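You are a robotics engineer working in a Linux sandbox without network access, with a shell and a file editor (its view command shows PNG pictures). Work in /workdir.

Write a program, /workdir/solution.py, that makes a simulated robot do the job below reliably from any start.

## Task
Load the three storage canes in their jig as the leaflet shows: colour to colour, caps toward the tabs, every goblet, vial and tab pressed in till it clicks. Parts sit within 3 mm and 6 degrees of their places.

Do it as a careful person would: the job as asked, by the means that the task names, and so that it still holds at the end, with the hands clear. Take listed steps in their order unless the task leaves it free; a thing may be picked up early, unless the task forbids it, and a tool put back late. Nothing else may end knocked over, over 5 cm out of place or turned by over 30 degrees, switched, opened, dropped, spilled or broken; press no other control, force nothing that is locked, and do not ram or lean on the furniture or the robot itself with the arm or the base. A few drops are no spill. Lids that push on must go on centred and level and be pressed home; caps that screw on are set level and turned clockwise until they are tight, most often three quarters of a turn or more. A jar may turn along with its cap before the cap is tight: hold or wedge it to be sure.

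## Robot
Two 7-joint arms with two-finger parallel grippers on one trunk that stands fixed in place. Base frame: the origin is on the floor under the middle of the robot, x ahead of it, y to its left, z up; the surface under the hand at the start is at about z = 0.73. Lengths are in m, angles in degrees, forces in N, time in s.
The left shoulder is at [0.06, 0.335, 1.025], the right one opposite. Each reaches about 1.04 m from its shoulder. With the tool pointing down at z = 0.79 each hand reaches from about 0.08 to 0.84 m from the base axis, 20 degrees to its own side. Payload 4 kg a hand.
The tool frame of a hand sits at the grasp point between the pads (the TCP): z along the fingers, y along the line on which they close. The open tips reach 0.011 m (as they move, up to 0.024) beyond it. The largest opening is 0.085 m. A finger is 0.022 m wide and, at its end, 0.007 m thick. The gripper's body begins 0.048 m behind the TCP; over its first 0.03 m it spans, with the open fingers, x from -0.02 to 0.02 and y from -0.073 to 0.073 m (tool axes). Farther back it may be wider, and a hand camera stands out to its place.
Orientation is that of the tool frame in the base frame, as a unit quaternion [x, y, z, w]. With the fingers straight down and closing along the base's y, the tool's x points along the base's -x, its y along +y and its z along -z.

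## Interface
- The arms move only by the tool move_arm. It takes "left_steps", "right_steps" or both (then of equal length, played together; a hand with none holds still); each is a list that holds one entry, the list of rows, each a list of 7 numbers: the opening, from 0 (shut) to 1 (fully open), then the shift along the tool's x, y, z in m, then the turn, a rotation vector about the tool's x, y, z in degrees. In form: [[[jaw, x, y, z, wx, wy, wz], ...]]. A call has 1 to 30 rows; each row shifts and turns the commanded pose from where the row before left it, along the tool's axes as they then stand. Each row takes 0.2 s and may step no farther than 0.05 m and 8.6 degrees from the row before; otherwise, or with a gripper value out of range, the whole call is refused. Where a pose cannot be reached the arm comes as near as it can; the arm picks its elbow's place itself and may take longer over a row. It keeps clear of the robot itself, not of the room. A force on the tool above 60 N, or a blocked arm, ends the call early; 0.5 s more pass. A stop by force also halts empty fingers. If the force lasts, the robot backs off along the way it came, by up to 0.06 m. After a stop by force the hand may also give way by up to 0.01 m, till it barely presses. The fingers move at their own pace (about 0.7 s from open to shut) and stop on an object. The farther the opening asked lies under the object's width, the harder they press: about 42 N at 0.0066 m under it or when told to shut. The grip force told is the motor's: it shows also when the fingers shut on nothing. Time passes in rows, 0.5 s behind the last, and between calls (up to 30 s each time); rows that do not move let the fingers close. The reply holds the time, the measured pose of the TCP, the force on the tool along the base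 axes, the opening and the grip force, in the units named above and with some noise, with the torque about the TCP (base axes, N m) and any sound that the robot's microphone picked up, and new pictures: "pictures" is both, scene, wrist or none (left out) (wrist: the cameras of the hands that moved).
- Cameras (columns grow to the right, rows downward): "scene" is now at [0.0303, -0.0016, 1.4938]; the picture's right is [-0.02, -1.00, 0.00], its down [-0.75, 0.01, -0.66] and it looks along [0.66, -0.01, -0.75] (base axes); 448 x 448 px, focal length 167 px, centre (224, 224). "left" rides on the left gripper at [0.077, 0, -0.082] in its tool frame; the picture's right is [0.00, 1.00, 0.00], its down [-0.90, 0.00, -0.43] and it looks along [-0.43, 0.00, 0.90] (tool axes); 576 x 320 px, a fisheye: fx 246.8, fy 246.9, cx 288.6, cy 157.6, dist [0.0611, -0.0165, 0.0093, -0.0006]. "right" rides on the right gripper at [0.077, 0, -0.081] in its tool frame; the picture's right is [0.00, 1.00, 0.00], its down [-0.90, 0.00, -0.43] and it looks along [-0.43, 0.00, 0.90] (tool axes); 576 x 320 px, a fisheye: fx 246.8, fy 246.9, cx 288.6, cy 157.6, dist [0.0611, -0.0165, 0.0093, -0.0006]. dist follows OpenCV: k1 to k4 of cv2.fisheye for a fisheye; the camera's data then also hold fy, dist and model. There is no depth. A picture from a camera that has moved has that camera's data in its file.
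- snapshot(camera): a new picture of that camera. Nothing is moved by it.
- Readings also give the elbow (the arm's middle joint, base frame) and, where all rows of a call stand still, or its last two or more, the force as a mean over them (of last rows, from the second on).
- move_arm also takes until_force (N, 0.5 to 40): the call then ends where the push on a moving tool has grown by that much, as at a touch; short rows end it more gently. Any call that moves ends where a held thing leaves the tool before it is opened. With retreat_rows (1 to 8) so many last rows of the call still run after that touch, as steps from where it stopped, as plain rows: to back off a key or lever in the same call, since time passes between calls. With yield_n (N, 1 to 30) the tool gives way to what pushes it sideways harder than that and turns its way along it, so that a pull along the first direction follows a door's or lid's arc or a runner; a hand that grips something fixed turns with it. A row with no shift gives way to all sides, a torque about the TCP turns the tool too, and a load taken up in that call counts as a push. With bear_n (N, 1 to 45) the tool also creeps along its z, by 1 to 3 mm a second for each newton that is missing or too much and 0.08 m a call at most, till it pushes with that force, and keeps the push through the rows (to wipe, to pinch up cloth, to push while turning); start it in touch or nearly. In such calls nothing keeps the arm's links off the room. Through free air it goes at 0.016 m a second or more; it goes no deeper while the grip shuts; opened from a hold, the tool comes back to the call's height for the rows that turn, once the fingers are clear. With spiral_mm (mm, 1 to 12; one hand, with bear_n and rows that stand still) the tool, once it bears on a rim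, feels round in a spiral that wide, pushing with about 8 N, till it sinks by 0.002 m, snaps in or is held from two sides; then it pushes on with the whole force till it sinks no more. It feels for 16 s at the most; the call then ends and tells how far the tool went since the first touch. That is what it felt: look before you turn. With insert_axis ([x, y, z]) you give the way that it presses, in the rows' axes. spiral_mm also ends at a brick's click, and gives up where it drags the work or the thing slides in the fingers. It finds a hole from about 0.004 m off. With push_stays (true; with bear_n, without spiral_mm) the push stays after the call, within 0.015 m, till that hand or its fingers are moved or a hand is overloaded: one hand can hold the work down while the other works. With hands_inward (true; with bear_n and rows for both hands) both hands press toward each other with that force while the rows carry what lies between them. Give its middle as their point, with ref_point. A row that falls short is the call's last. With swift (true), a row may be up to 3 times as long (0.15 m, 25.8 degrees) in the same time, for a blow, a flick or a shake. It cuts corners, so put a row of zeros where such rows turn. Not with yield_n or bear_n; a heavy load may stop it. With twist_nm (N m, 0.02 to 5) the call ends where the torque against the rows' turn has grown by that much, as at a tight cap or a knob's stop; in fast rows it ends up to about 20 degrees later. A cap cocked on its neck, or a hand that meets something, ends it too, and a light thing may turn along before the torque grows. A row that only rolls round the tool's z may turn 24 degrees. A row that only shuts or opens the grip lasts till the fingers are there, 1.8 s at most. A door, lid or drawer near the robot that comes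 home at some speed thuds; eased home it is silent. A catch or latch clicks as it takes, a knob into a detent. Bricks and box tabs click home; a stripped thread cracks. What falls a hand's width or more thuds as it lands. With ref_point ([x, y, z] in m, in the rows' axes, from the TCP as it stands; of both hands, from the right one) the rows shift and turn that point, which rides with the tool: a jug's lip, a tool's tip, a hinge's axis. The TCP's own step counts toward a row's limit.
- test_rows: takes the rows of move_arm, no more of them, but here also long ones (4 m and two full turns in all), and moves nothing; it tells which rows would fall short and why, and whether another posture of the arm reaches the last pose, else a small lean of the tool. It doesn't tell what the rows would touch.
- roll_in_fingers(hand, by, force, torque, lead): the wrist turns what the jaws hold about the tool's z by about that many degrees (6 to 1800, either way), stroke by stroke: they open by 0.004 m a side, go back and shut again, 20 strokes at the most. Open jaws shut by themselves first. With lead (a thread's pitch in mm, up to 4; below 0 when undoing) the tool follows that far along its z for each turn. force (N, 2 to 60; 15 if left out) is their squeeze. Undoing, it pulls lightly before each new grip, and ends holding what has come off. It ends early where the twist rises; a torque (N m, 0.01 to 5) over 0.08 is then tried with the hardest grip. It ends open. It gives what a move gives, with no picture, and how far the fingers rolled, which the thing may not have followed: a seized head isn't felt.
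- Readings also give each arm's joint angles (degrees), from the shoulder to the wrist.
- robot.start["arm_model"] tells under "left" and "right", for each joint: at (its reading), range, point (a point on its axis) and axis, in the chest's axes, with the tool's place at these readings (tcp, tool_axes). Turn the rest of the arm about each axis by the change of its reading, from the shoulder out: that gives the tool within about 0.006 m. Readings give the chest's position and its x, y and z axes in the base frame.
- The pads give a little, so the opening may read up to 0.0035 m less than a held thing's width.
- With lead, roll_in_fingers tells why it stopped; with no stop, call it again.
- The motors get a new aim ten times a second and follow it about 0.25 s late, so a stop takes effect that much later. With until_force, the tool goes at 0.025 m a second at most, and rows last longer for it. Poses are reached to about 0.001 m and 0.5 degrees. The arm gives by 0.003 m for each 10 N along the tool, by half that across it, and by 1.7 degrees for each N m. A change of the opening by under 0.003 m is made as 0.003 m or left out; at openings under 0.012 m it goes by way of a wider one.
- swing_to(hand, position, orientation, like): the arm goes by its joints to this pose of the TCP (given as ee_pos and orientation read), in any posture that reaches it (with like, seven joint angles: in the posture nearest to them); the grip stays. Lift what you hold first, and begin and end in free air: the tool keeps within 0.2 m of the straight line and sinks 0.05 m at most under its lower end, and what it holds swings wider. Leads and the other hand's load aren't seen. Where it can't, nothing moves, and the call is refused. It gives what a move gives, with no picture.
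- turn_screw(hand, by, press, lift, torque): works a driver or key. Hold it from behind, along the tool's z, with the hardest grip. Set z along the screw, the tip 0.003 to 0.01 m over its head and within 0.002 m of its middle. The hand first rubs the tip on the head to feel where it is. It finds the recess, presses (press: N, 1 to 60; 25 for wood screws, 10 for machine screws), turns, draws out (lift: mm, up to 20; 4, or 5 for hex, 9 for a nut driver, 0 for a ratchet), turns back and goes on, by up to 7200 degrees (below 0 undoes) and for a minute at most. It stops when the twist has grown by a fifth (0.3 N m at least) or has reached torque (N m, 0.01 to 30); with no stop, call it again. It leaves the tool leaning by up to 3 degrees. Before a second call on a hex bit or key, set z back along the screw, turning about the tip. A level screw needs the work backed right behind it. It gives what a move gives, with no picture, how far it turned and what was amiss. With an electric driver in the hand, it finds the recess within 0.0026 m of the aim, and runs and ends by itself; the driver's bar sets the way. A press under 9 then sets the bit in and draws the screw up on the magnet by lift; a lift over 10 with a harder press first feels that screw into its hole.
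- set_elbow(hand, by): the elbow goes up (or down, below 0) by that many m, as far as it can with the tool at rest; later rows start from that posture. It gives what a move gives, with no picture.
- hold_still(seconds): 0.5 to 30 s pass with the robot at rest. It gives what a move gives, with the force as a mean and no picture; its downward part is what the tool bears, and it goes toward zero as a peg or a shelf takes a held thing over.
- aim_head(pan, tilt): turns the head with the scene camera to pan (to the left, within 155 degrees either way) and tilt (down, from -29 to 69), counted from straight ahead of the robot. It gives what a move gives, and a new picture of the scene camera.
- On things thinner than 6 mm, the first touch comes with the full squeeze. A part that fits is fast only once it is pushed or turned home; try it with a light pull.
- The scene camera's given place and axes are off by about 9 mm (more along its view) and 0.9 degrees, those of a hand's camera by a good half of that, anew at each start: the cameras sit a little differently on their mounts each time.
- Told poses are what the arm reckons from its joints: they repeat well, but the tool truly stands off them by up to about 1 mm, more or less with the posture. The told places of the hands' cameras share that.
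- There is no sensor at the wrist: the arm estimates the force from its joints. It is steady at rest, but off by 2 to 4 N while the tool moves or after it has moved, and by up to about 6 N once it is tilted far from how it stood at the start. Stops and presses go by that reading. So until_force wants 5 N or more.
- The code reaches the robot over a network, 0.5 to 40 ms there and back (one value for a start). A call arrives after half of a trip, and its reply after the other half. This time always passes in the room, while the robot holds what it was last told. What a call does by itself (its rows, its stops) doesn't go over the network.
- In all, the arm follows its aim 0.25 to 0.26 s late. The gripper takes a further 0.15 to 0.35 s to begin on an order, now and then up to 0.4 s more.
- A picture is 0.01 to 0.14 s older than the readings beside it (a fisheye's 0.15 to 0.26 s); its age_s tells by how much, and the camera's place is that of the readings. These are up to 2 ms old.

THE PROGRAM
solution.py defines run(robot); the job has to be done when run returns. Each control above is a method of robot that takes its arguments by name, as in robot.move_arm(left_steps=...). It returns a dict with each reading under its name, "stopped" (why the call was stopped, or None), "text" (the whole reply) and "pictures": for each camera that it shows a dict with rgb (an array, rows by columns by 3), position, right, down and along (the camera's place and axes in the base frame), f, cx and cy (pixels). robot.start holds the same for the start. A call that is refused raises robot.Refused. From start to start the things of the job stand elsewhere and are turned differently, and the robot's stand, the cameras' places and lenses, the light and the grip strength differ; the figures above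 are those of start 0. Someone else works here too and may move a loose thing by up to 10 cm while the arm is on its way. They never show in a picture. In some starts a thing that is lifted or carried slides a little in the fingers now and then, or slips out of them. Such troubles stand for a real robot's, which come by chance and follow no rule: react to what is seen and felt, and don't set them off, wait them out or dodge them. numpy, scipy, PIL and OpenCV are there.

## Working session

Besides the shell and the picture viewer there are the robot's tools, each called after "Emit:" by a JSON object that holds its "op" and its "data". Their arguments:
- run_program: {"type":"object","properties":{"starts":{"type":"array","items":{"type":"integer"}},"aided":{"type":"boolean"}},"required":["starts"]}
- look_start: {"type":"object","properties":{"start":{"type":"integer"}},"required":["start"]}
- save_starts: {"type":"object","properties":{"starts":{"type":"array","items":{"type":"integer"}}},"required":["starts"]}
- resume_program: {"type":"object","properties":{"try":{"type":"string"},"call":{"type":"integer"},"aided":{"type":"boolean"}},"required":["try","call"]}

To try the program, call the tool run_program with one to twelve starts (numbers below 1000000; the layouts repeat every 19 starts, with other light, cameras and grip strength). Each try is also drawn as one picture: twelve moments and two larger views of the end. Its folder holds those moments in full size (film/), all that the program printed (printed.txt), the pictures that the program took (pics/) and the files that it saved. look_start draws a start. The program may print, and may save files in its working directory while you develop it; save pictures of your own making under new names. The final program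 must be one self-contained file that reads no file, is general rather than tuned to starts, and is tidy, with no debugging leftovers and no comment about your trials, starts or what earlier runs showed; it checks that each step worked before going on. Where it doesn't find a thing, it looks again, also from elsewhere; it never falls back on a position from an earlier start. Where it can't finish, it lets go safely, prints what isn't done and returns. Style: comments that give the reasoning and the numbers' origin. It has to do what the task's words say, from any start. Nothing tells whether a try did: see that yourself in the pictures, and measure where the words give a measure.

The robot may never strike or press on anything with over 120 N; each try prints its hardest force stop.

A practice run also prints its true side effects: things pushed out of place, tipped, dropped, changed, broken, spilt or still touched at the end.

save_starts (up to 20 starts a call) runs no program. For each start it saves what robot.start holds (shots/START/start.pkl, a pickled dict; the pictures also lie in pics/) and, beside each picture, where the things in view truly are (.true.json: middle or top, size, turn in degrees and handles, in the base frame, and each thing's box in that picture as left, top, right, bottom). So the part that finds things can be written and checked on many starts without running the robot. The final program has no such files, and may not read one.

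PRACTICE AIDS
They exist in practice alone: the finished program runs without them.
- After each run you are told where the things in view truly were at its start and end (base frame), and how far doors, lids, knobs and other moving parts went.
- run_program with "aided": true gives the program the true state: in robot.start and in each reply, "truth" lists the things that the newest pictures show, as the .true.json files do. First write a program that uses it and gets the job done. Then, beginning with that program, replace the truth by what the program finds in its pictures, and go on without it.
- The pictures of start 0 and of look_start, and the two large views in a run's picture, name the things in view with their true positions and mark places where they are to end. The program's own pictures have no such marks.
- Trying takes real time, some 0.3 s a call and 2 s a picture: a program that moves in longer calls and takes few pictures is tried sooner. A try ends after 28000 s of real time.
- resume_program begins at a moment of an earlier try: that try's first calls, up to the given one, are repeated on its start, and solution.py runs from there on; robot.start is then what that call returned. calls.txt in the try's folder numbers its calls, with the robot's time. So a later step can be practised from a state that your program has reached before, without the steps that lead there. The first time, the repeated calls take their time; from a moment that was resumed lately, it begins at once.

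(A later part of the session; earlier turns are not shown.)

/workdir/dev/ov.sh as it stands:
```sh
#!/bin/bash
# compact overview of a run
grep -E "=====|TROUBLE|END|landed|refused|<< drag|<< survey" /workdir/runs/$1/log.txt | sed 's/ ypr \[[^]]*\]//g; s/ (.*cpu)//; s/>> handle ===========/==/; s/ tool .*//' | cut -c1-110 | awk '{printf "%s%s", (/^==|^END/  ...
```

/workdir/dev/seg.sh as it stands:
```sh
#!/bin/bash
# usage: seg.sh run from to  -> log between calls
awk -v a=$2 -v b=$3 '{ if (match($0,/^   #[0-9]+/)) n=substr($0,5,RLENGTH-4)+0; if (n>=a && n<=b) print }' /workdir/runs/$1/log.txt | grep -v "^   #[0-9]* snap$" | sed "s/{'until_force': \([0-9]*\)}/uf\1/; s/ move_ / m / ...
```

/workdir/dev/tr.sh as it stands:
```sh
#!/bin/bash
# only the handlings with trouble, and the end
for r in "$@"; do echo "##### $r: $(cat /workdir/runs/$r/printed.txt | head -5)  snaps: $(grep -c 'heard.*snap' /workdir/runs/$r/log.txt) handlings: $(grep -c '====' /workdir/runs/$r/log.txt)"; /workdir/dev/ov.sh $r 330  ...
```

Emit:
{"op": "run_program", "data": {"starts": [28,30,32,35,38,41,42,52,53,48,50,55]}}

```text
start 28: the program ran to its end; ended at 1553 s after 1105 calls; force stops 0; side effects: none; picture: runs/021_start28/film.png
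truly, at the start (base frame, m): red storage cane middle [0.804, -0.063, 0.748], turned -88.0 degrees; blue storage cane middle [0.724, -0.066, 0.748], turned -88.0 degrees; green storage cane middle [0.764, -0.065, 0.748], turned -88.0 degrees; red straw goblet middle [0.778, -0.293, 0.736], turned -177.0 degrees; red practice vial middle [0.45, 0.204, 0.736], turned 78.0 degrees; red practice vial middle [0.755, 0.171, 0.739], turned -172.0 degrees; red practice vial middle [0.544, 0.141, 0.736], turned -15.0 degrees; red cane tab middle [0.494, -0.09, 0.736], turned -132.0 degrees; blue straw goblet middle [0.704, -0.4, 0.736], turned 106.0 degrees; blue practice vial middle [0.853, 0.299, 0.736], turned -127.0 degrees; blue practice vial middle [0.798, 0.347, 0.736], turned 5.0 degrees; blue practice vial middle [0.388, 0.21, 0.736], turned 63.0 degrees; blue cane tab middle [0.411, -0.253, 0.736], turned 117.0 degrees; green straw goblet middle [0.779, -0.378, 0.736], turned 110.0 degrees; green practice vial middle [0.366, -0.002, 0.736], turned -41.0 degrees; green practice vial middle [0.536, 0.032, 0.744], turned 114.0 degrees
truly, at the end (base frame, m): red storage cane middle [0.561, -0.049, 0.754], turned -90.0 degrees; blue storage cane middle [0.607, -0.051, 0.754], turned -90.0 degrees; green storage cane middle [0.653, -0.049, 0.754], turned -90.0 degrees; red straw goblet middle [0.561, 0.039, 0.756], turned -90.0 degrees; red practice vial middle [0.561, -0.039, 0.756], turned -90.0 degrees; red practice vial middle [0.561, -0.091, 0.756], turned -90.0 degrees; red practice vial middle [0.561, -0.143, 0.756], turned -90.0 degrees; red cane tab middle [0.561, -0.18, 0.759], turned 90.0 degrees; blue straw goblet middle [0.607, 0.037, 0.756], turned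 -90.0 degrees; blue practice vial middle [0.607, -0.145, 0.756], turned -90.0 degrees; blue practice vial middle [0.607, -0.041, 0.756], turned -90.0 degrees; blue practice vial middle [0.607, -0.093, 0.756], turned -90.0 degrees; blue cane tab middle [0.607, -0.182, 0.759], turned 90.0 degrees; green straw goblet middle [0.653, 0.039, 0.756], turned -90.0 degrees; green practice vial middle [0.653, -0.039, 0.756], turned -90.0 degrees; green practice vial middle [0.653, -0.091, 0.756], turned -90.0 degrees

start 30: the program ran to its end; ended at 1455 s after 1031 calls; force stops 0; side effects: none; picture: runs/021_start30/film.png
truly, at the start (base frame, m): red storage cane middle [0.744, -0.083, 0.748], turned -91.0 degrees; blue storage cane middle [0.664, -0.081, 0.748], turned -91.0 degrees; green storage cane middle [0.704, -0.082, 0.748], turned -91.0 degrees; red straw goblet middle [0.458, -0.158, 0.741], turned 53.0 degrees; red practice vial middle [0.333, 0.119, 0.736], turned -34.0 degrees; red practice vial middle [0.349, 0.05, 0.736], turned 126.0 degrees; red practice vial middle [0.539, 0.113, 0.74], turned 173.0 degrees; red cane tab middle [0.733, -0.259, 0.736], turned -171.0 degrees; blue straw goblet middle [0.392, -0.046, 0.736], turned -16.0 degrees; blue practice vial middle [0.763, 0.166, 0.736], turned 156.0 degrees; blue practice vial middle [0.824, 0.177, 0.736], turned -95.0 degrees; blue practice vial middle [0.711, 0.115, 0.738], turned 163.0 degrees; blue cane tab middle [0.584, -0.464, 0.736], turned 105.0 degrees; green straw goblet middle [0.36, -0.381, 0.736], turned 109.0 degrees; green practice vial middle [0.455, 0.064, 0.736], turned 24.0 degrees; green practice vial middle [0.555, 0.167, 0.74], turned 5.0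 degrees
truly, at the end (base frame, m): red storage cane middle [0.511, -0.101, 0.754], turned -90.0 degrees; blue storage cane middle [0.557, -0.1, 0.754], turned -90.0 degrees; green storage cane middle [0.603, -0.1, 0.754], turned -90.0 degrees; red straw goblet middle [0.511, -0.013, 0.756], turned -90.0 degrees; red practice vial middle [0.511, -0.091, 0.756], turned -90.0 degrees; red practice vial middle [0.511, -0.195, 0.756], turned -90.0 degrees; red practice vial middle [0.511, -0.143, 0.756], turned -90.0 degrees; red cane tab middle [0.511, -0.232, 0.759], turned 90.0 degrees; blue straw goblet middle [0.557, -0.012, 0.756], turned -90.0 degrees; blue practice vial middle [0.557, -0.09, 0.756], turned -90.0 degrees; blue practice vial middle [0.557, -0.194, 0.756], turned -90.0 degrees; blue practice vial middle [0.557, -0.142, 0.756], turned -90.0 degrees; blue cane tab middle [0.557, -0.231, 0.759], turned 91.0 degrees; green straw goblet middle [0.603, -0.012, 0.756], turned -90.0 degrees; green practice vial middle [0.603, -0.142, 0.756], turned -90.0 degrees; green practice vial middle [0.603, -0.194, 0.756], turned -90.0 degrees

start 32: the program ran to its end; ended at 1494 s after 1047 calls; force stops 0; side effects: none; picture: runs/021_start32/film.png
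truly, at the start (base frame, m): red storage cane middle [0.799, -0.103, 0.748], turned -92.0 degrees; blue storage cane middle [0.719, -0.099, 0.748], turned -92.0 degrees; green storage cane middle [0.759, -0.101, 0.748], turned -92.0 degrees; red straw goblet middle [0.745, -0.308, 0.736], turned 54.0 degrees; red practice vial middle [0.682, 0.081, 0.743], turned 73.0 degrees; red practice vial middle [0.444, 0.023, 0.736], turned 42.0 degrees; red practice vial middle [0.608, 0.092, 0.736], turned 178.0 degrees; red cane tab middle [0.514, -0.235, 0.736], turned 114.0 degrees; blue straw goblet middle [0.444, -0.082, 0.736], turned -29.0 degrees; blue practice vial middle [0.434, 0.088, 0.736], turned -141.0 degrees; blue practice vial middle [0.781, 0.086, 0.736], turned -13.0 degrees; blue practice vial middle [0.799, 0.237, 0.736], turned -90.0 degrees; blue cane tab middle [0.457, -0.214, 0.736], turned 22.0 degrees; green straw goblet middle [0.546, -0.442, 0.738], turned -55.0 degrees; green practice vial middle [0.791, 0.167, 0.736], turned 66.0 degrees; green practice vial middle [0.538, 0.033, 0.744], turned 79.0 degrees
truly, at the end (base frame, m): red storage cane middle [0.561, -0.101, 0.754], turned -90.0 degrees; blue storage cane middle [0.607, -0.101, 0.754], turned -90.0 degrees; green storage cane middle [0.653, -0.101, 0.754], turned -90.0 degrees; red straw goblet middle [0.561, -0.013, 0.756], turned -90.0 degrees; red practice vial middle [0.561, -0.195, 0.756], turned -90.0 degrees; red practice vial middle [0.561, -0.143, 0.756], turned -90.0 degrees; red practice vial middle [0.561, -0.091, 0.756], turned -90.0 degrees; red cane tab middle [0.561, -0.232, 0.759], turned 91.0 degrees; blue straw goblet middle [0.607, -0.013, 0.756],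 turned -90.0 degrees; blue practice vial middle [0.607, -0.143, 0.756], turned -90.0 degrees; blue practice vial middle [0.607, -0.195, 0.756], turned -90.0 degrees; blue practice vial middle [0.607, -0.091, 0.756], turned -90.0 degrees; blue cane tab middle [0.607, -0.232, 0.759], turned 89.0 degrees; green straw goblet middle [0.653, -0.013, 0.756], turned -90.0 degrees; green practice vial middle [0.653, -0.091, 0.756], turned -90.0 degrees; green practice vial middle [0.653, -0.195, 0.756], turned -90.0 degrees

start 35: the program ran to its end; ended at 1415 s after 1000 calls; force stops 0; side effects: none; picture: runs/021_start35/film.png
truly, at the start (base frame, m): red storage cane middle [0.76, -0.05, 0.748], turned -90.0 degrees; blue storage cane middle [0.68, -0.05, 0.748], turned -90.0 degrees; green storage cane middle [0.72, -0.05, 0.748], turned -90.0 degrees; red straw goblet middle [0.829, -0.314, 0.736], turned -150.0 degrees; red practice vial middle [0.533, 0.034, 0.744], turned -78.0 degrees; red practice vial middle [0.453, -0.115, 0.736], turned 127.0 degrees; red practice vial middle [0.362, 0.08, 0.736], turned -76.0 degrees; red cane tab middle [0.661, -0.263, 0.736], turned 30.0 degrees; blue straw goblet middle [0.437, -0.195, 0.74], turned 24.0 degrees; blue practice vial middle [0.422, 0.064, 0.736], turned 18.0 degrees; blue practice vial middle [0.423, 0.273, 0.736], turned 129.0 degrees; blue practice vial middle [0.822, 0.229, 0.736], turned 60.0 degrees; blue cane tab middle [0.759, -0.305, 0.736], turned 175.0 degrees; green straw goblet middle [0.38, -0.105, 0.736], turned -4.0 degrees; green practice vial middle [0.379, 0.001, 0.736], turned 55.0 degrees; green practice vial middle [0.81, 0.314, 0.736], turned 123.0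 degrees
truly, at the end (base frame, m): red storage cane middle [0.511, -0.051, 0.754], turned -90.0 degrees; blue storage cane middle [0.557, -0.051, 0.754], turned -90.0 degrees; green storage cane middle [0.603, -0.05, 0.754], turned -90.0 degrees; red straw goblet middle [0.511, 0.037, 0.756], turned -90.0 degrees; red practice vial middle [0.511, -0.093, 0.756], turned -90.0 degrees; red practice vial middle [0.511, -0.145, 0.756], turned -90.0 degrees; red practice vial middle [0.511, -0.041, 0.756], turned -90.0 degrees; red cane tab middle [0.511, -0.182, 0.759], turned 90.0 degrees; blue straw goblet middle [0.557, 0.037, 0.756], turned -90.0 degrees; blue practice vial middle [0.557, -0.145, 0.756], turned -90.0 degrees; blue practice vial middle [0.557, -0.041, 0.756], turned -90.0 degrees; blue practice vial middle [0.557, -0.093, 0.756], turned -90.0 degrees; blue cane tab middle [0.557, -0.182, 0.759], turned 90.0 degrees; green straw goblet middle [0.603, 0.038, 0.756], turned -90.0 degrees; green practice vial middle [0.603, -0.092, 0.756], turned -90.0 degrees; green practice vial middle [0.603, -0.04, 0.756], turned -90.0 degrees

start 38: the program ran to its end; ended at 1503 s after 1083 calls; force stops 0; side effects: none; picture: runs/021_start38/film.png
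truly, at the start (base frame, m): red storage cane middle [0.81, -0.05, 0.748], turned -90.0 degrees; blue storage cane middle [0.73, -0.05, 0.748], turned -90.0 degrees; green storage cane middle [0.77, -0.05, 0.748], turned -90.0 degrees; red straw goblet middle [0.475, -0.047, 0.736], turned -49.0 degrees; red practice vial middle [0.479, 0.148, 0.736], turned 131.0 degrees; red practice vial middle [0.702, 0.236, 0.74], turned -132.0 degrees; red practice vial middle [0.36, -0.005, 0.736], turned 154.0 degrees; red cane tab middle [0.507, -0.26, 0.736], turned 45.0 degrees; blue straw goblet middle [0.563, -0.389, 0.739], turned -112.0 degrees; blue practice vial middle [0.675, 0.118, 0.744], turned -1.0 degrees; blue practice vial middle [0.477, 0.267, 0.736], turned -66.0 degrees; blue practice vial middle [0.59, -0.133, 0.744], turned 97.0 degrees; blue cane tab middle [0.695, -0.198, 0.736], turned -75.0 degrees; green straw goblet middle [0.672, -0.045, 0.744], turned -96.0 degrees; green practice vial middle [0.774, 0.231, 0.736], turned -80.0 degrees; green practice vial middle [0.623, -0.064, 0.744], turned -95.0 degrees
truly, at the end (base frame, m): red storage cane middle [0.561, -0.05, 0.754], turned -90.0 degrees; blue storage cane middle [0.607, -0.051, 0.754], turned -90.0 degrees; green storage cane middle [0.653, -0.051, 0.754], turned -90.0 degrees; red straw goblet middle [0.561, 0.038, 0.756], turned -90.0 degrees; red practice vial middle [0.561, -0.092, 0.756], turned -90.0 degrees; red practice vial middle [0.561, -0.04, 0.756], turned -90.0 degrees; red practice vial middle [0.561, -0.144, 0.756], turned -90.0 degrees; red cane tab middle [0.561, -0.181, 0.759], turned 91.0 degrees; blue straw goblet middle [0.607, 0.037, 0.756], turned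 -90.0 degrees; blue practice vial middle [0.607, -0.145, 0.756], turned -90.0 degrees; blue practice vial middle [0.607, -0.041, 0.756], turned -90.0 degrees; blue practice vial middle [0.607, -0.093, 0.756], turned -90.0 degrees; blue cane tab middle [0.607, -0.182, 0.759], turned 91.0 degrees; green straw goblet middle [0.653, 0.037, 0.756], turned -90.0 degrees; green practice vial middle [0.653, -0.041, 0.756], turned -90.0 degrees; green practice vial middle [0.653, -0.093, 0.756], turned -90.0 degrees

start 41: the program ran to its end; ended at 1324 s after 948 calls; force stops 0; side effects: none; picture: runs/021_start41/film.png
truly, at the start (base frame, m): red storage cane middle [0.76, -0.05, 0.748], turned -90.0 degrees; blue storage cane middle [0.68, -0.05, 0.748], turned -90.0 degrees; green storage cane middle [0.72, -0.05, 0.748], turned -90.0 degrees; red straw goblet middle [0.642, -0.412, 0.736], turned 90.0 degrees; red practice vial middle [0.735, 0.249, 0.736], turned -45.0 degrees; red practice vial middle [0.352, 0.095, 0.736], turned 119.0 degrees; red practice vial middle [0.46, 0.028, 0.74], turned 19.0 degrees; red cane tab middle [0.691, -0.245, 0.736], turned 107.0 degrees; blue straw goblet middle [0.406, -0.311, 0.736], turned 40.0 degrees; blue practice vial middle [0.871, 0.233, 0.736], turned 134.0 degrees; blue practice vial middle [0.767, 0.193, 0.736], turned -90.0 degrees; blue practice vial middle [0.564, 0.25, 0.748], turned -4.0 degrees; blue cane tab middle [0.46, -0.405, 0.736], turned -98.0 degrees; green straw goblet middle [0.339, -0.125, 0.736], turned 137.0 degrees; green practice vial middle [0.644, 0.102, 0.736], turned -90.0 degrees; green practice vial middle [0.427, 0.187, 0.736], turned 126.0 degrees
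truly, at the end (base frame, m): red storage cane middle [0.511, -0.049, 0.754], turned -90.0 degrees; blue storage cane middle [0.557, -0.049, 0.754], turned -90.0 degrees; green storage cane middle [0.603, -0.05, 0.754], turned -90.0 degrees; red straw goblet middle [0.511, 0.039, 0.756], turned -90.0 degrees; red practice vial middle [0.511, -0.039, 0.756], turned -90.0 degrees; red practice vial middle [0.511, -0.091, 0.756], turned -90.0 degrees; red practice vial middle [0.511, -0.143, 0.756], turned -90.0 degrees; red cane tab middle [0.511, -0.18, 0.759], turned 90.0 degrees; blue straw goblet middle [0.557, 0.039, 0.756], turned -90.0 degrees; blue practice vial middle [0.557, -0.143, 0.756], turned -90.0 degrees; blue practice vial middle [0.557, -0.091, 0.756], turned -90.0 degrees; blue practice vial middle [0.557, -0.039, 0.756], turned -91.0 degrees; blue cane tab middle [0.557, -0.18, 0.759], turned 89.0 degrees; green straw goblet middle [0.603, 0.038, 0.756], turned -90.0 degrees; green practice vial middle [0.603, -0.144, 0.756], turned -90.0 degrees; green practice vial middle [0.603, -0.092, 0.756], turned -90.0 degrees

start 42: the program ran to its end; ended at 1484 s after 1063 calls; force stops 0; side effects: none; picture: runs/021_start42/film.png
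truly, at the start (base frame, m): red storage cane middle [0.76, -0.15, 0.748], turned -90.0 degrees; blue storage cane middle [0.68, -0.15, 0.748], turned -90.0 degrees; green storage cane middle [0.644, -0.132, 0.74], turned -90.0 degrees; red straw goblet middle [0.758, -0.41, 0.736], turned 23.0 degrees; red practice vial middle [0.391, 0.005, 0.736], turned -169.0 degrees; red practice vial middle [0.475, -0.24, 0.743], turned -5.0 degrees; red practice vial middle [0.671, 0.06, 0.74], turned -49.0 degrees; red cane tab middle [0.458, -0.194, 0.736], turned -106.0 degrees; blue straw goblet middle [0.303, -0.348, 0.736], turned -90.0 degrees; blue practice vial middle [0.528, -0.129, 0.744], turned -91.0 degrees; blue practice vial middle [0.771, 0.148, 0.736], turned -83.0 degrees; blue practice vial middle [0.426, 0.052, 0.736], turned 6.0 degrees; blue cane tab middle [0.682, -0.35, 0.736], turned -85.0 degrees; green straw goblet middle [0.306, -0.189, 0.736], turned -50.0 degrees; green practice vial middle [0.73, 0.075, 0.736], turned -114.0 degrees; green practice vial middle [0.54, -0.022, 0.744], turned -84.0 degrees
truly, at the end (base frame, m): red storage cane middle [0.511, -0.151, 0.754], turned -90.0 degrees; blue storage cane middle [0.557, -0.149, 0.754], turned -90.0 degrees; green storage cane middle [0.603, -0.151, 0.754], turned -90.0 degrees; red straw goblet middle [0.511, -0.063, 0.756], turned -90.0 degrees; red practice vial middle [0.511, -0.193, 0.756], turned -91.0 degrees; red practice vial middle [0.511, -0.245, 0.756], turned -90.0 degrees; red practice vial middle [0.511, -0.141, 0.756], turned -90.0 degrees; red cane tab middle [0.511, -0.282, 0.759], turned -90.0 degrees; blue straw goblet middle [0.557, -0.061, 0.756], turned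 -90.0 degrees; blue practice vial middle [0.557, -0.243, 0.756], turned -90.0 degrees; blue practice vial middle [0.557, -0.139, 0.756], turned -90.0 degrees; blue practice vial middle [0.557, -0.191, 0.756], turned -90.0 degrees; blue cane tab middle [0.557, -0.28, 0.759], turned 90.0 degrees; green straw goblet middle [0.603, -0.063, 0.756], turned -90.0 degrees; green practice vial middle [0.603, -0.193, 0.756], turned -90.0 degrees; green practice vial middle [0.603, -0.245, 0.756], turned -90.0 degrees

start 52: the program ran to its end; ended at 1664 s after 1157 calls; force stops 0; side effects: none; picture: runs/021_start52/film.png
truly, at the start (base frame, m): red storage cane middle [0.81, -0.05, 0.748], turned -90.0 degrees; blue storage cane middle [0.73, -0.05, 0.748], turned -90.0 degrees; green storage cane middle [0.469, 0.008, 0.741], turned 122.0 degrees; red straw goblet middle [0.46, -0.205, 0.736], turned 119.0 degrees; red practice vial middle [0.675, 0.226, 0.74], turned 13.0 degrees; red practice vial middle [0.89, 0.221, 0.736], turned -88.0 degrees; red practice vial middle [0.758, 0.191, 0.736], turned 84.0 degrees; red cane tab middle [0.643, -0.414, 0.736], turned -53.0 degrees; blue straw goblet middle [0.497, -0.394, 0.736], turned -68.0 degrees; blue practice vial middle [0.456, 0.181, 0.736], turned 27.0 degrees; blue practice vial middle [0.809, 0.221, 0.736], turned 85.0 degrees; blue practice vial middle [0.593, 0.052, 0.744], turned 89.0 degrees; blue cane tab middle [0.692, -0.232, 0.736], turned 109.0 degrees; green straw goblet middle [0.734, -0.413, 0.736], turned 131.0 degrees; green practice vial middle [0.629, -0.036, 0.744], turned 85.0 degrees; green practice vial middle [0.435, 0.253, 0.736], turned 47.0 degrees
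truly, at the end (base frame, m): red storage cane middle [0.561, -0.049, 0.754], turned -90.0 degrees; blue storage cane middle [0.607, -0.051, 0.754], turned -90.0 degrees; green storage cane middle [0.653, -0.049, 0.754], turned -90.0 degrees; red straw goblet middle [0.561, 0.039, 0.756], turned -90.0 degrees; red practice vial middle [0.561, -0.039, 0.756], turned -90.0 degrees; red practice vial middle [0.561, -0.091, 0.756], turned -90.0 degrees; red practice vial middle [0.561, -0.143, 0.756], turned -90.0 degrees; red cane tab middle [0.561, -0.18, 0.759], turned 90.0 degrees; blue straw goblet middle [0.607, 0.037, 0.756], turned -90.0 degrees; blue practice vial middle [0.607, -0.093, 0.756], turned -90.0 degrees; blue practice vial middle [0.607, -0.041, 0.756], turned -90.0 degrees; blue practice vial middle [0.607, -0.145, 0.756], turned -90.0 degrees; blue cane tab middle [0.607, -0.182, 0.759], turned 90.0 degrees; green straw goblet middle [0.653, 0.039, 0.756], turned -90.0 degrees; green practice vial middle [0.653, -0.143, 0.756], turned -90.0 degrees; green practice vial middle [0.653, -0.091, 0.756], turned -90.0 degrees

start 53: the program ran to its end; ended at 1542 s after 1074 calls; force stops 0; side effects: none; picture: runs/021_start53/film.png
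truly, at the start (base frame, m): red storage cane middle [0.635, -0.091, 0.744], turned -89.0 degrees; blue storage cane middle [0.78, -0.1, 0.748], turned -90.0 degrees; green storage cane middle [0.82, -0.1, 0.748], turned -90.0 degrees; red straw goblet middle [0.781, -0.373, 0.736], turned 152.0 degrees; red practice vial middle [0.776, 0.309, 0.736], turned 100.0 degrees; red practice vial middle [0.877, 0.172, 0.736], turned -44.0 degrees; red practice vial middle [0.682, 0.171, 0.74], turned -33.0 degrees; red cane tab middle [0.621, -0.464, 0.736], turned -104.0 degrees; blue straw goblet middle [0.54, -0.264, 0.741], turned -5.0 degrees; blue practice vial middle [0.484, 0.166, 0.736], turned -117.0 degrees; blue practice vial middle [0.648, 0.272, 0.736], turned 8.0 degrees; blue practice vial middle [0.68, 0.015, 0.744], turned -119.0 degrees; blue cane tab middle [0.527, -0.213, 0.736], turned 69.0 degrees; green straw goblet middle [0.494, -0.139, 0.736], turned 131.0 degrees; green practice vial middle [0.432, 0.213, 0.736], turned -56.0 degrees; green practice vial middle [0.734, 0.005, 0.744], turned -32.0 degrees
truly, at the end (base frame, m): red storage cane middle [0.611, -0.1, 0.754], turned -90.0 degrees; blue storage cane middle [0.657, -0.101, 0.754], turned -90.0 degrees; green storage cane middle [0.703, -0.099, 0.754], turned -90.0 degrees; red straw goblet middle [0.611, -0.012, 0.756], turned -90.0 degrees; red practice vial middle [0.611, -0.09, 0.756], turned -90.0 degrees; red practice vial middle [0.611, -0.194, 0.756], turned -90.0 degrees; red practice vial middle [0.611, -0.142, 0.756], turned -90.0 degrees; red cane tab middle [0.611, -0.231, 0.759], turned 90.0 degrees; blue straw goblet middle [0.657, -0.013, 0.756], turned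 -90.0 degrees; blue practice vial middle [0.657, -0.091, 0.756], turned -90.0 degrees; blue practice vial middle [0.657, -0.143, 0.756], turned -90.0 degrees; blue practice vial middle [0.657, -0.195, 0.756], turned -90.0 degrees; blue cane tab middle [0.657, -0.232, 0.759], turned 91.0 degrees; green straw goblet middle [0.703, -0.011, 0.756], turned -90.0 degrees; green practice vial middle [0.703, -0.089, 0.756], turned -90.0 degrees; green practice vial middle [0.703, -0.193, 0.756], turned -90.0 degrees

start 48: the program ran to its end; ended at 1736 s after 1172 calls; force stops 0; side effects: none; picture: runs/021_start48/film.png
truly, at the start (base frame, m): red storage cane middle [0.746, -0.043, 0.748], turned -91.0 degrees; blue storage cane middle [0.651, -0.059, 0.748], turned -98.0 degrees; green storage cane middle [0.706, -0.042, 0.748], turned -91.0 degrees; red straw goblet middle [0.324, -0.241, 0.736], turned -68.0 degrees; red practice vial middle [0.715, 0.227, 0.738], turned -163.0 degrees; red practice vial middle [0.531, -0.177, 0.744], turned 88.0 degrees; red practice vial middle [0.5, 0.225, 0.74], turned -27.0 degrees; red cane tab middle [0.451, -0.207, 0.736], turned 150.0 degrees; blue straw goblet middle [0.613, -0.42, 0.736], turned -3.0 degrees; blue practice vial middle [0.391, -0.028, 0.736], turned -62.0 degrees; blue practice vial middle [0.393, 0.208, 0.736], turned -86.0 degrees; blue practice vial middle [0.359, -0.079, 0.736], turned -12.0 degrees; blue cane tab middle [0.705, -0.4, 0.736], turned 159.0 degrees; green straw goblet middle [0.786, -0.348, 0.736], turned -168.0 degrees; green practice vial middle [0.546, 0.329, 0.736], turned 31.0 degrees; green practice vial middle [0.774, 0.315, 0.736], turned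 9.0 degrees
truly, at the end (base frame, m): red storage cane middle [0.511, -0.051, 0.754], turned -90.0 degrees; blue storage cane middle [0.557, -0.051, 0.754], turned -90.0 degrees; green storage cane middle [0.603, -0.051, 0.754], turned -90.0 degrees; red straw goblet middle [0.511, 0.037, 0.756], turned -90.0 degrees; red practice vial middle [0.511, -0.041, 0.756], turned -90.0 degrees; red practice vial middle [0.511, -0.093, 0.756], turned -90.0 degrees; red practice vial middle [0.511, -0.145, 0.756], turned -90.0 degrees; red cane tab middle [0.511, -0.182, 0.759], turned -89.0 degrees; blue straw goblet middle [0.557, 0.037, 0.756], turned -90.0 degrees; blue practice vial middle [0.557, -0.093, 0.756], turned -89.0 degrees; blue practice vial middle [0.557, -0.041, 0.756], turned -90.0 degrees; blue practice vial middle [0.557, -0.145, 0.756], turned -90.0 degrees; blue cane tab middle [0.557, -0.182, 0.759], turned 90.0 degrees; green straw goblet middle [0.603, 0.037, 0.756], turned -90.0 degrees; green practice vial middle [0.603, -0.145, 0.756], turned -90.0 degrees; green practice vial middle [0.603, -0.041, 0.756], turned -90.0 degrees

start 50: the program ran to its end; ended at 1565 s after 1070 calls; force stops 0; side effects: none; picture: runs/021_start50/film.png
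truly, at the start (base frame, m): red storage cane middle [0.646, -0.209, 0.736], turned -89.0 degrees; blue storage cane middle [0.68, -0.05, 0.748], turned -90.0 degrees; green storage cane middle [0.73, -0.105, 0.748], turned 82.0 degrees; red straw goblet middle [0.493, -0.013, 0.744], turned 90.0 degrees; red practice vial middle [0.667, 0.239, 0.736], turned -178.0 degrees; red practice vial middle [0.54, 0.135, 0.74], turned 25.0 degrees; red practice vial middle [0.435, 0.045, 0.736], turned -56.0 degrees; red cane tab middle [0.759, -0.444, 0.736], turned 166.0 degrees; blue straw goblet middle [0.293, -0.222, 0.736], turned 47.0 degrees; blue practice vial middle [0.72, 0.148, 0.736], turned 64.0 degrees; blue practice vial middle [0.377, -0.046, 0.736], turned 36.0 degrees; blue practice vial middle [0.767, 0.263, 0.736], turned 2.0 degrees; blue cane tab middle [0.636, -0.421, 0.736], turned 70.0 degrees; green straw goblet middle [0.407, -0.151, 0.736], turned -129.0 degrees; green practice vial middle [0.535, -0.041, 0.744], turned 95.0 degrees; green practice vial middle [0.588, 0.056, 0.744], turned 95.0 degrees
truly, at the end (base frame, m): red storage cane middle [0.511, -0.051, 0.754], turned -90.0 degrees; blue storage cane middle [0.557, -0.05, 0.754], turned -90.0 degrees; green storage cane middle [0.603, -0.049, 0.754], turned -90.0 degrees; red straw goblet middle [0.511, 0.037, 0.756], turned -90.0 degrees; red practice vial middle [0.511, -0.041, 0.756], turned -89.0 degrees; red practice vial middle [0.511, -0.145, 0.756], turned -90.0 degrees; red practice vial middle [0.511, -0.093, 0.756], turned -90.0 degrees; red cane tab middle [0.511, -0.182, 0.759], turned -90.0 degrees; blue straw goblet middle [0.557, 0.038, 0.756], turned -90.0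 degrees; blue practice vial middle [0.557, -0.092, 0.756], turned -90.0 degrees; blue practice vial middle [0.557, -0.144, 0.756], turned -90.0 degrees; blue practice vial middle [0.557, -0.04, 0.756], turned -90.0 degrees; blue cane tab middle [0.557, -0.181, 0.759], turned 90.0 degrees; green straw goblet middle [0.603, 0.039, 0.756], turned -90.0 degrees; green practice vial middle [0.603, -0.091, 0.756], turned -90.0 degrees; green practice vial middle [0.603, -0.143, 0.756], turned -89.0 degrees

start 55: the program ran to its end; ended at 1425 s after 1012 calls; force stops 0; side effects: none; picture: runs/021_start55/film.png
truly, at the start (base frame, m): red storage cane middle [0.753, 0.057, 0.745], turned 89.0 degrees; blue storage cane middle [0.665, -0.09, 0.748], turned -91.0 degrees; green storage cane middle [0.705, -0.091, 0.748], turned -91.0 degrees; red straw goblet middle [0.833, -0.411, 0.736], turned 99.0 degrees; red practice vial middle [0.34, 0.071, 0.736], turned -51.0 degrees; red practice vial middle [0.622, 0.169, 0.74], turned 145.0 degrees; red practice vial middle [0.428, 0.138, 0.736], turned -93.0 degrees; red cane tab middle [0.745, -0.314, 0.736], turned 55.0 degrees; blue straw goblet middle [0.344, -0.217, 0.736], turned 27.0 degrees; blue practice vial middle [0.617, 0.272, 0.736], turned -5.0 degrees; blue practice vial middle [0.404, -0.127, 0.736], turned 90.0 degrees; blue practice vial middle [0.649, 0.096, 0.739], turned 104.0 degrees; blue cane tab middle [0.676, -0.348, 0.736], turned 103.0 degrees; green straw goblet middle [0.557, -0.521, 0.736], turned 49.0 degrees; green practice vial middle [0.837, 0.26, 0.736], turned -30.0 degrees; green practice vial middle [0.445, -0.136, 0.736], turned -81.0 degrees
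truly, at the end (base frame, m): red storage cane middle [0.511, -0.101, 0.754], turned -90.0 degrees; blue storage cane middle [0.557, -0.101, 0.754], turned -90.0 degrees; green storage cane middle [0.603, -0.101, 0.754], turned -90.0 degrees; red straw goblet middle [0.511, -0.013, 0.756], turned -90.0 degrees; red practice vial middle [0.511, -0.195, 0.756], turned -90.0 degrees; red practice vial middle [0.511, -0.091, 0.756], turned -90.0 degrees; red practice vial middle [0.511, -0.143, 0.756], turned -90.0 degrees; red cane tab middle [0.511, -0.232, 0.759], turned 90.0 degrees; blue straw goblet middle [0.557, -0.013, 0.756], turned -90.0 degrees; blue practice vial middle [0.557, -0.143, 0.756], turned -90.0 degrees; blue practice vial middle [0.557, -0.195, 0.756], turned -90.0 degrees; blue practice vial middle [0.557, -0.091, 0.756], turned -90.0 degrees; blue cane tab middle [0.557, -0.232, 0.759], turned 89.0 degrees; green straw goblet middle [0.603, -0.013, 0.756], turned -90.0 degrees; green practice vial middle [0.603, -0.143, 0.756], turned -89.0 degrees; green practice vial middle [0.603, -0.195, 0.756], turned -90.0 degrees
```

```bash
cd /workdir; dev/tr.sh $(cd runs; ls -d 021*)
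```

```text
##### 021_start28:   snaps: 15 handlings: 28
== green cane [764.2 -65. 742.2] seat 0 call 180 | TROUBLE travel right moved [760.9 -94.1 811.5] -> [647.9 -79.5 810.5] | >> put_aside TROUBLE | >> lose TROUBLE | >> search TROUBLE green cane
== green cane [763.6 -68.1 741.3] seat 0 call 214 | landed 4.6 yaw -180 | landed -0.2 [-1. -0. 0.] yaw -180
== red goblet [ 777. -293. 736.4] seat -87.8 call 259 | >> put_aside TROUBLE
== red goblet [ 406.8 -129.7 736.2] seat -87.8 call 292 | >> put_aside TROUBLE
END calls 1105 pictures 194 real 2096 cpu 205
##### 021_start30:   snaps: 15 handlings: 26
END calls 1031 pictures 178 real 1994 cpu 213
##### 021_start32:   snaps: 15 handlings: 27
== green vial [ 347.5 -120.8 736.2] seat 94 call 711 | << pick TROUBLE
END calls 1047 pictures 185 real 2072 cpu 228
##### 021_start35:   snaps: 15 handlings: 25
END calls 1000 pictures 174 real 1915 cpu 180
##### 021_start38:   snaps: 15 handlings: 28
== green goblet [672.7 -45.4 743. ] seat None call 71 | << drag 1.4 right [667.8 -44.6 772.7] -> [687.7 -46.7 772.7] | >> drag TROUBLE
END calls 1083 pictures 185 real 2022 cpu 187
##### 021_start41:   snaps: 15 handlings: 23
== red tab [416.5 -90. 738.5] seat 131 call 821 | landed 9.1 [ 0. -0.3 0. ] yaw 90 | landed 1.6 [-0. 0.6 0. ] yaw 90
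END calls 948 pictures 169 real 1828 cpu 183
##### 021_start42:   snaps: 15 handlings: 28
== green vial [539.6 -21.5 744.8] seat None call 122 | << drag 4.0 right [543.2 -21.2 773.8] -> [529.3 -22.6 773.8] | >> drag TROUBLE
== blue goblet [ 302. -347.8 737.3] seat -87.8 call 325 | << pick TROUBLE
== blue vial [336.9 -90.4 736.2] seat 94 call 620 | refused swing_to it found no way there; nothing moved [ 8. 14. 55. 96. -11. 76. 49.] | landed 1.5 yaw -90
== green vial [559.7 219.8 736.1] seat -10 call 662 | TROUBLE travel left moved [590.6 170.4 825.8] -> [ 599.6 -147.8 809.1] | >> put_aside TROUBLE | >> lose TROUBLE | >> search TROUBLE green vial
== red tab [ 457.4 -194.9 736.8] seat 131 call 811 | TROUBLE travel right moved [ 445.6 -141.2 802.9] -> [416.4 -69.4 805.5] | >> put_aside TROUBLE | >> lose TROUBLE | >> search TROUBLE red tab
END calls 1062 pictures 196 real 2013 cpu 221
##### 021_start48:   snaps: 15 handlings: 31
== green goblet [ 785.5 -348.5 735.2] seat -87.8 call 259 | << pick TROUBLE
== red tab [417.5 -89.8 738.5] seat 131 call 803 | TROUBLE travel right moved [ 503.4 -168.6 812.1] -> [ 510.9 -179. 812.4] | >> put_aside TROUBLE | >> lose TROUBLE | >> search TROUBLE red tab
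== red tab [416.9 -89.8 738. ] seat 131 call 864 | TROUBLE travel right moved [382.1 -77.6 831. ] -> [403.8 -17.5 805.2] | >> put_aside TROUBLE | >> lose TROUBLE | >> search TROUBLE red tab
END calls 1172 pictures 209 real 2349 cpu 289
##### 021_start50:   snaps: 15 handlings: 28
== red goblet [493. -12.4 742.7] seat None call 71 | << drag 1.5 right [498.4 -12.9 773.1] -> [478.4 -12.8 773.1] | >> drag TROUBLE
== red tab [ 759. -442.2 737.7] seat 131 call 949 | TROUBLE travel right moved [ 628.5 -163.2 808.7] -> [418.9 -26.6 812.4] | >> put_aside TROUBLE | >> lose TROUBLE | >> search TROUBLE red tab
END calls 1070 pictures 189 real 2064 cpu 209
##### 021_start52:   snaps: 15 handlings: 31
== red goblet [ 459.7 -205.7 736.3] seat -87.8 call 247 | << pick TROUBLE
== blue goblet [ 497. -395.8 736.4] seat -87.8 call 310 | << pick TROUBLE
== red vial [889.6 221.6 735.4] seat -10 call 430 | << pick TROUBLE
== red vial [ 347.1 -131.5 736.2] seat 94 call 576 | TROUBLE travel left moved [ 427.3 -161.6 808.3] -> [ 561.4 -151.4 807.4] | >> put_aside TROUBLE | >> lose TROUBLE | >> search TROUBLE red vial
END calls 1157 pictures 208 real 2166 cpu 226
##### 021_start53:   snaps: 15 handlings: 28
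== red tab [455.1 -40.4 736. ] seat 131 call 989 | refused swing_to it found no way there; nothing moved [59. 69. 16. 51. 13. 96. 39.]
END calls 1073 pictures 186 real 2035 cpu 212
##### 021_start55:   snaps: 15 handlings: 25
== red tab [ 745.6 -314.3 735.7] seat 131 call 858 | TROUBLE travel right no route [ 737.6 -325.2 823.9] -> [ 824.1 -325.8 831.7]
END calls 1012 pictures 173 real 1956 cpu 189
```

```bash
cd /workdir && dev/seg.sh 021_start28 266 292 190 | grep -v "m r t.* w [0-9.]* $"; echo ...; dev/seg.sh 021_start28 299 330 190 | grep -v "m r t.* w [0-9.]* $"; for a in "021_start52 247 270" "021_start52 310 335" "021_start52 430 456" "021_start42 325 350" "021_start48 259 285" "021_start32 711 735"; do echo "-- $a"; dev/seg.sh $a 190 | grep -E "last look|stopped|<< pick|<< best|handle|refit" | cut -c1-200; done
```

```text
 #266 swing r t368 [ 717. -231.4 824.7] F [0.1, 0.5, -0.1] w 0.0196 
<< refit True 3 views q0.71 [ 777.1 -292.9 736.6] ypr [-177.3 -0.5 0. ] (5s cpu)
<< best right SEAT cost 0.8 grasp 0.2 w12.4 open24.4 slant 9>10 tool [ 773.1 -293.1 757.8] ypr [ 2.7 -9.5 -180. ]
 #270 swing r t378 [ 767.9 -292.9 825.9] F [0.7, 1.8, -0.9] w 0.0248 
 #271 m r t381 [ 767.9 -293.4 787. ] F [1.2, 1.0, -0.6] w 0.0248 uf9 
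last look 0.87 [-0.35 0.42 0.25] rot [ 0.08 0.21 -0.46]
 #275 m r t385 [ 773.1 -292.9 756. ] F [0.7, 1.2, -1.0] w 0.0248 uf7 
 #277 m r t388 [ 772.8 -293.3 772.1] F [1.6, 1.3, -2.0] w 0.0123 uf30 
<< pick ok
 #279 swing r t394 [559.8 33.9 807.4] F [0.9, 0.6, -1.6] w 0.0123 
held 0.89 [-1. 0.23 1.74] rot [ 0.03 -2.54 -0.26]
held 0.87 [-0.99 0.22 1.74] rot [ 0.03 -2.48 -0.24]
>> put_aside TROUBLE
 #287 swing r t401 [ 406.2 -133.7 807.4] F [-0.1, 1.8, -1.5] w 0.0123 
 #288 m r t404 [ 406. -134. 770.] F [0.1, 1.0, -1.3] w 0.0123 uf9 
 #289 m r t406 [ 406.1 -133.6 756.2] F [1.0, 1.9, 1.1] w 0.0123 uf7 
>> handle =========== red goblet [ 406.8 -129.7 736.2] ypr [-89.9 0. 0. ] seat -87.8 call 292
<< best right SEAT cost 0.2 grasp 0.0 w12.4 open24.4 slant 0>0 tool [ 406.8 -129.7 755.9] ypr [ 90.1 0. 180. ]
...
 #299 swing r t417 [ 341.9 -185.8 824.1] F [1.6, 2.0, -1.4] w 0.022 
<< refit True 3 views q0.85 [ 406.4 -129.5 736.4] ypr [-90.2 -0.3 0. ]
<< best right SEAT cost 0.1 grasp 0.0 w12.4 open24.4 slant 0>0 tool [ 406.4 -129.4 756.1] ypr [ 89.8 0.3 180. ]
 #304 swing r t422 [ 406. -128.5 823.2] F [0.8, 0.8, -1.7] w 0.0241 
 #305 m r t424 [ 406.4 -129.5 785.6] F [-0.3, 2.5, -1.0] w 0.0241 uf9 
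last look 0.85 [ 0.07 0.22 -0.31] rot [ 0.02 0.18 -0.13]
 #309 m r t427 [ 406.4 -128.9 755.8] F [0.7, 1.2, 0.1] w 0.0241 uf7 
 #311 m r t430 [ 406.9 -128.8 771.1] F [0.6, 1.1, -1.8] w 0.0123 uf30 
<< pick ok
 #313 swing r t434 [560.1 37.9 806.5] F [0.1, 1.4, -1.0] w 0.0123 
held 0.86 [-0.36 -0.05 0.92] rot [-0. -0.89 -0.2 ]
held 0.87 [-0.39 -0.03 0.96] rot [ 0. -0.92 -0.2 ]
>> put_aside TROUBLE
 #321 swing r t442 [ 406.3 -129.1 807.9] F [0.8, 2.3, -1.0] w 0.0123 
 #322 m r t444 [ 405.8 -129.6 768.9] F [-0.1, 1.7, -2.0] w 0.0123 uf9 
 #323 m r t446 [ 406.6 -129.4 755.7] F [-0.4, 1.1, 5.1] w 0.0123 uf7 
>> handle =========== red goblet [ 407. -129.8 736.2] ypr [-90.1 0. 0. ] seat -87.8 call 326
<< best right SEAT cost 0.2 grasp 0.0 w12.4 open24.4 slant 0>0 tool [ 406.9 -136.8 757.4] ypr [ 89.9 0. 180. ]
 #327 swing r t452 [ 471.9 -186. 823.9] F [0.3, 0.6, -0.9] w 0.022 
 #330 swing r t454 [ 406.7 -115. 823.8] F [0.8, 0.5, -1.4] w 0.022 
-- 021_start52 247 270
>> handle =========== red goblet [ 459.7 -205.7 736.3] ypr [118.8 -0.1 0. ] seat -87.8 call 247
<< best right SEAT cost 0.7 grasp 0.0 w12.4 open24.4 slant 0>0 tool [ 459.7 -205.7 755.9] ypr [-61.2 0.1 180. ] (1s cpu)
<< refit True 3 views q0.89 [ 459.9 -204.9 736.2] ypr [118.7 -0. 0. ]
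<< best right SEAT cost 0.6 grasp 0.0 w12.4 open24.4 slant 0>0 tool [ 459.9 -204.9 757.4] ypr [-61.3 0. 180. ]
last look 0.00 [-0. -0. 0.] rot [ 0. 0. -0.]
<< pick TROUBLE
>> handle =========== red goblet [ 459.9 -204.9 736.2] ypr [118.7 -0. 0. ] seat -87.8 call 262
<< best right SEAT cost 0.6 grasp 0.0 w12.4 open24.4 slant 0>0 tool [ 463.2 -211. 755.9] ypr [-61.3 0. 180. ]
-- 021_start52 310 335
>> handle =========== blue goblet [ 497. -395.8 736.4] ypr [-67.7 0.1 0. ] seat -87.8 call 310
<< best right SEAT cost 0.7 grasp 0.0 w12.4 open24.4 slant 0>0 tool [ 497. -395.8 757.6] ypr [112.3 -0.1 180. ]
<< refit True 3 views q0.82 [ 497.5 -395. 736.6] ypr [-67.6 0. 0. ]
<< best right SEAT cost 0.5 grasp 0.0 w12.4 open24.4 slant 0>0 tool [ 497.5 -395. 757.8] ypr [112.4 -0. 180. ]
last look 0.88 [-0.21 0.36 -0.04] rot [-0. 0.02 -0.09]
 #330 m r t472 [ 497.9 -394.9 795.9] F [-0.3, 1.4, -0.3] w 0.0 ['stopped in row 3 (right hand): the held thing left the tool; the commanded pose is now the measured one']
<< pick TROUBLE
>> handle =========== blue goblet [ 497.5 -395. 736.6] ypr [-67.6 0. 0. ] seat -87.8 call 333
<< best right SEAT cost 0.4 grasp 0.0 w12.4 open24.4 slant 0>0 tool [ 494.8 -388.6 756.3] ypr [112.4 -0. 180. ]
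-- 021_start52 430 456
>> handle =========== red vial [889.6 221.6 735.4] ypr [-86.7 0.9 -0.1] seat -10 call 430
<< best left bench cost 9.9 grasp 3.6 w48.0 open60.0 slant 49>50 tool [881.7 223.1 754.5] ypr [ -13.6 -49.8 -178.7] (2s cpu)
<< refit True 3 views q0.88 [888.8 221.4 738. ] ypr [-87.4 0.5 -0.1]
<< best left bench cost 8.4 grasp 3.7 w47.0 open59.0 slant 29>30 tool [882.7 223.8 757.4] ypr [ -22.6 -29.8 -179.5] (2s cpu)
last look 0.87 [-0.4 0.17 -0.21] rot [ 0.02 0. -0.1 ]
<< pick TROUBLE
>> handle =========== red vial [888.8 221.4 738. ] ypr [-87.4 0.5 -0.1] seat -10 call 451
<< best left bench cost 11.4 grasp 6.7 w47.0 open59.0 slant 29>30 tool [882.7 223.8 757.4] ypr [ -22.6 -29.8 -179.5] (2s cpu)
-- 021_start42 325 350
>> handle =========== blue goblet [ 302. -347.8 737.3] ypr [-90.1 1.2 0.1] seat -87.8 call 325
<< best right SEAT cost 1.0 grasp 0.5 w12.4 open20.4 slant 10>0 tool [ 305.7 -341.2 758.3] ypr [ 89.9 -1.2 -170. ]
<< refit True 3 views q0.89 [ 302.6 -347.5 736.3] ypr [-89.7 -0.5 0.1]
<< best right SEAT cost 1.6 grasp 1.0 w12.4 open24.4 slant 10>0 tool [ 306.5 -354.3 758.4] ypr [-89.7 -0.5 170. ]
last look 0.00 [-0. -0. 0.] rot [-0. 0. 0.]
<< pick TROUBLE
>> handle =========== blue goblet [ 302.6 -347.5 736.3] ypr [-89.7 -0.5 0.1] seat -87.8 call 341
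<< best right SEAT cost 1.4 grasp 1.2 w12.4 open20.4 slant 10>0 tool [ 306.4 -340.3 758.3] ypr [-89.7 -0.5 170. ]
<< refit True 3 views q0.92 [ 313.1 -259.7 735.6] ypr [-89.5 -1.9 0.1] (4s cpu)
-- 021_start48 259 285
>> handle =========== green goblet [ 785.5 -348.5 735.2] ypr [-168. -0.3 0. ] seat -87.8 call 259
<< best right SEAT cost 1.7 grasp 0.9 w12.4 open24.4 slant 9>10 tool [ 774.6 -350.8 756.5] ypr [-168. 9.7 180. ] (1s cpu)
<< refit True 3 views q0.85 [ 785.2 -348.9 736.3] ypr [-168.4 0.4 0. ]
<< best right SEAT cost 0.8 grasp 0.2 w12.4 open24.4 slant 10>10 tool [ 781. -349.7 757.4] ypr [ 11.6 -10.4 180. ]
last look 0.00 [ 0. -0. 0.] rot [ 0. -0. -0.]
<< pick TROUBLE
>> handle =========== green goblet [ 785.2 -348.9 736.3] ypr [-168.4 0.4 0. ] seat -87.8 call 275
<< best right SEAT cost 1.7 grasp 0.3 w12.4 open24.4 slant 10>10 tool [ 794.7 -346.9 757.5] ypr [ 11.6 -10.4 180. ] (1s cpu)
<< refit True 3 views q0.85 [ 799. -415.5 735.5] ypr [135.5 -0.1 0. ] (5s cpu)
-- 021_start32 711 735
>> handle =========== green vial [ 347.5 -120.8 736.2] ypr [-90. 0. 0.] seat 94 call 711
<< best right SEAT cost 0.1 grasp 0.0 w12.4 open24.4 slant 0>0 tool [ 347.5 -127.8 757.4] ypr [-90. 0. 180.]
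<< refit True 3 views q0.79 [ 346.5 -120.5 737. ] ypr [-89.8 -0.4 -0. ]
<< best right SEAT cost 0.1 grasp 0.0 w12.4 open24.4 slant 0>0 tool [ 346.5 -127.3 758.3] ypr [-89.8 -0.4 180. ]
last look 0.00 [0. 0. 0.] rot [ 0. 0. -0.]
<< pick TROUBLE
>> handle =========== green vial [ 346.5 -120.5 737. ] ypr [-89.8 -0.4 -0. ] seat 94 call 727
<< best right SEAT cost 0.3 grasp 0.2 w12.4 open24.4 slant 0>0 tool [ 346.6 -136.3 758.3] ypr [-89.8 -0.4 180. ]
```

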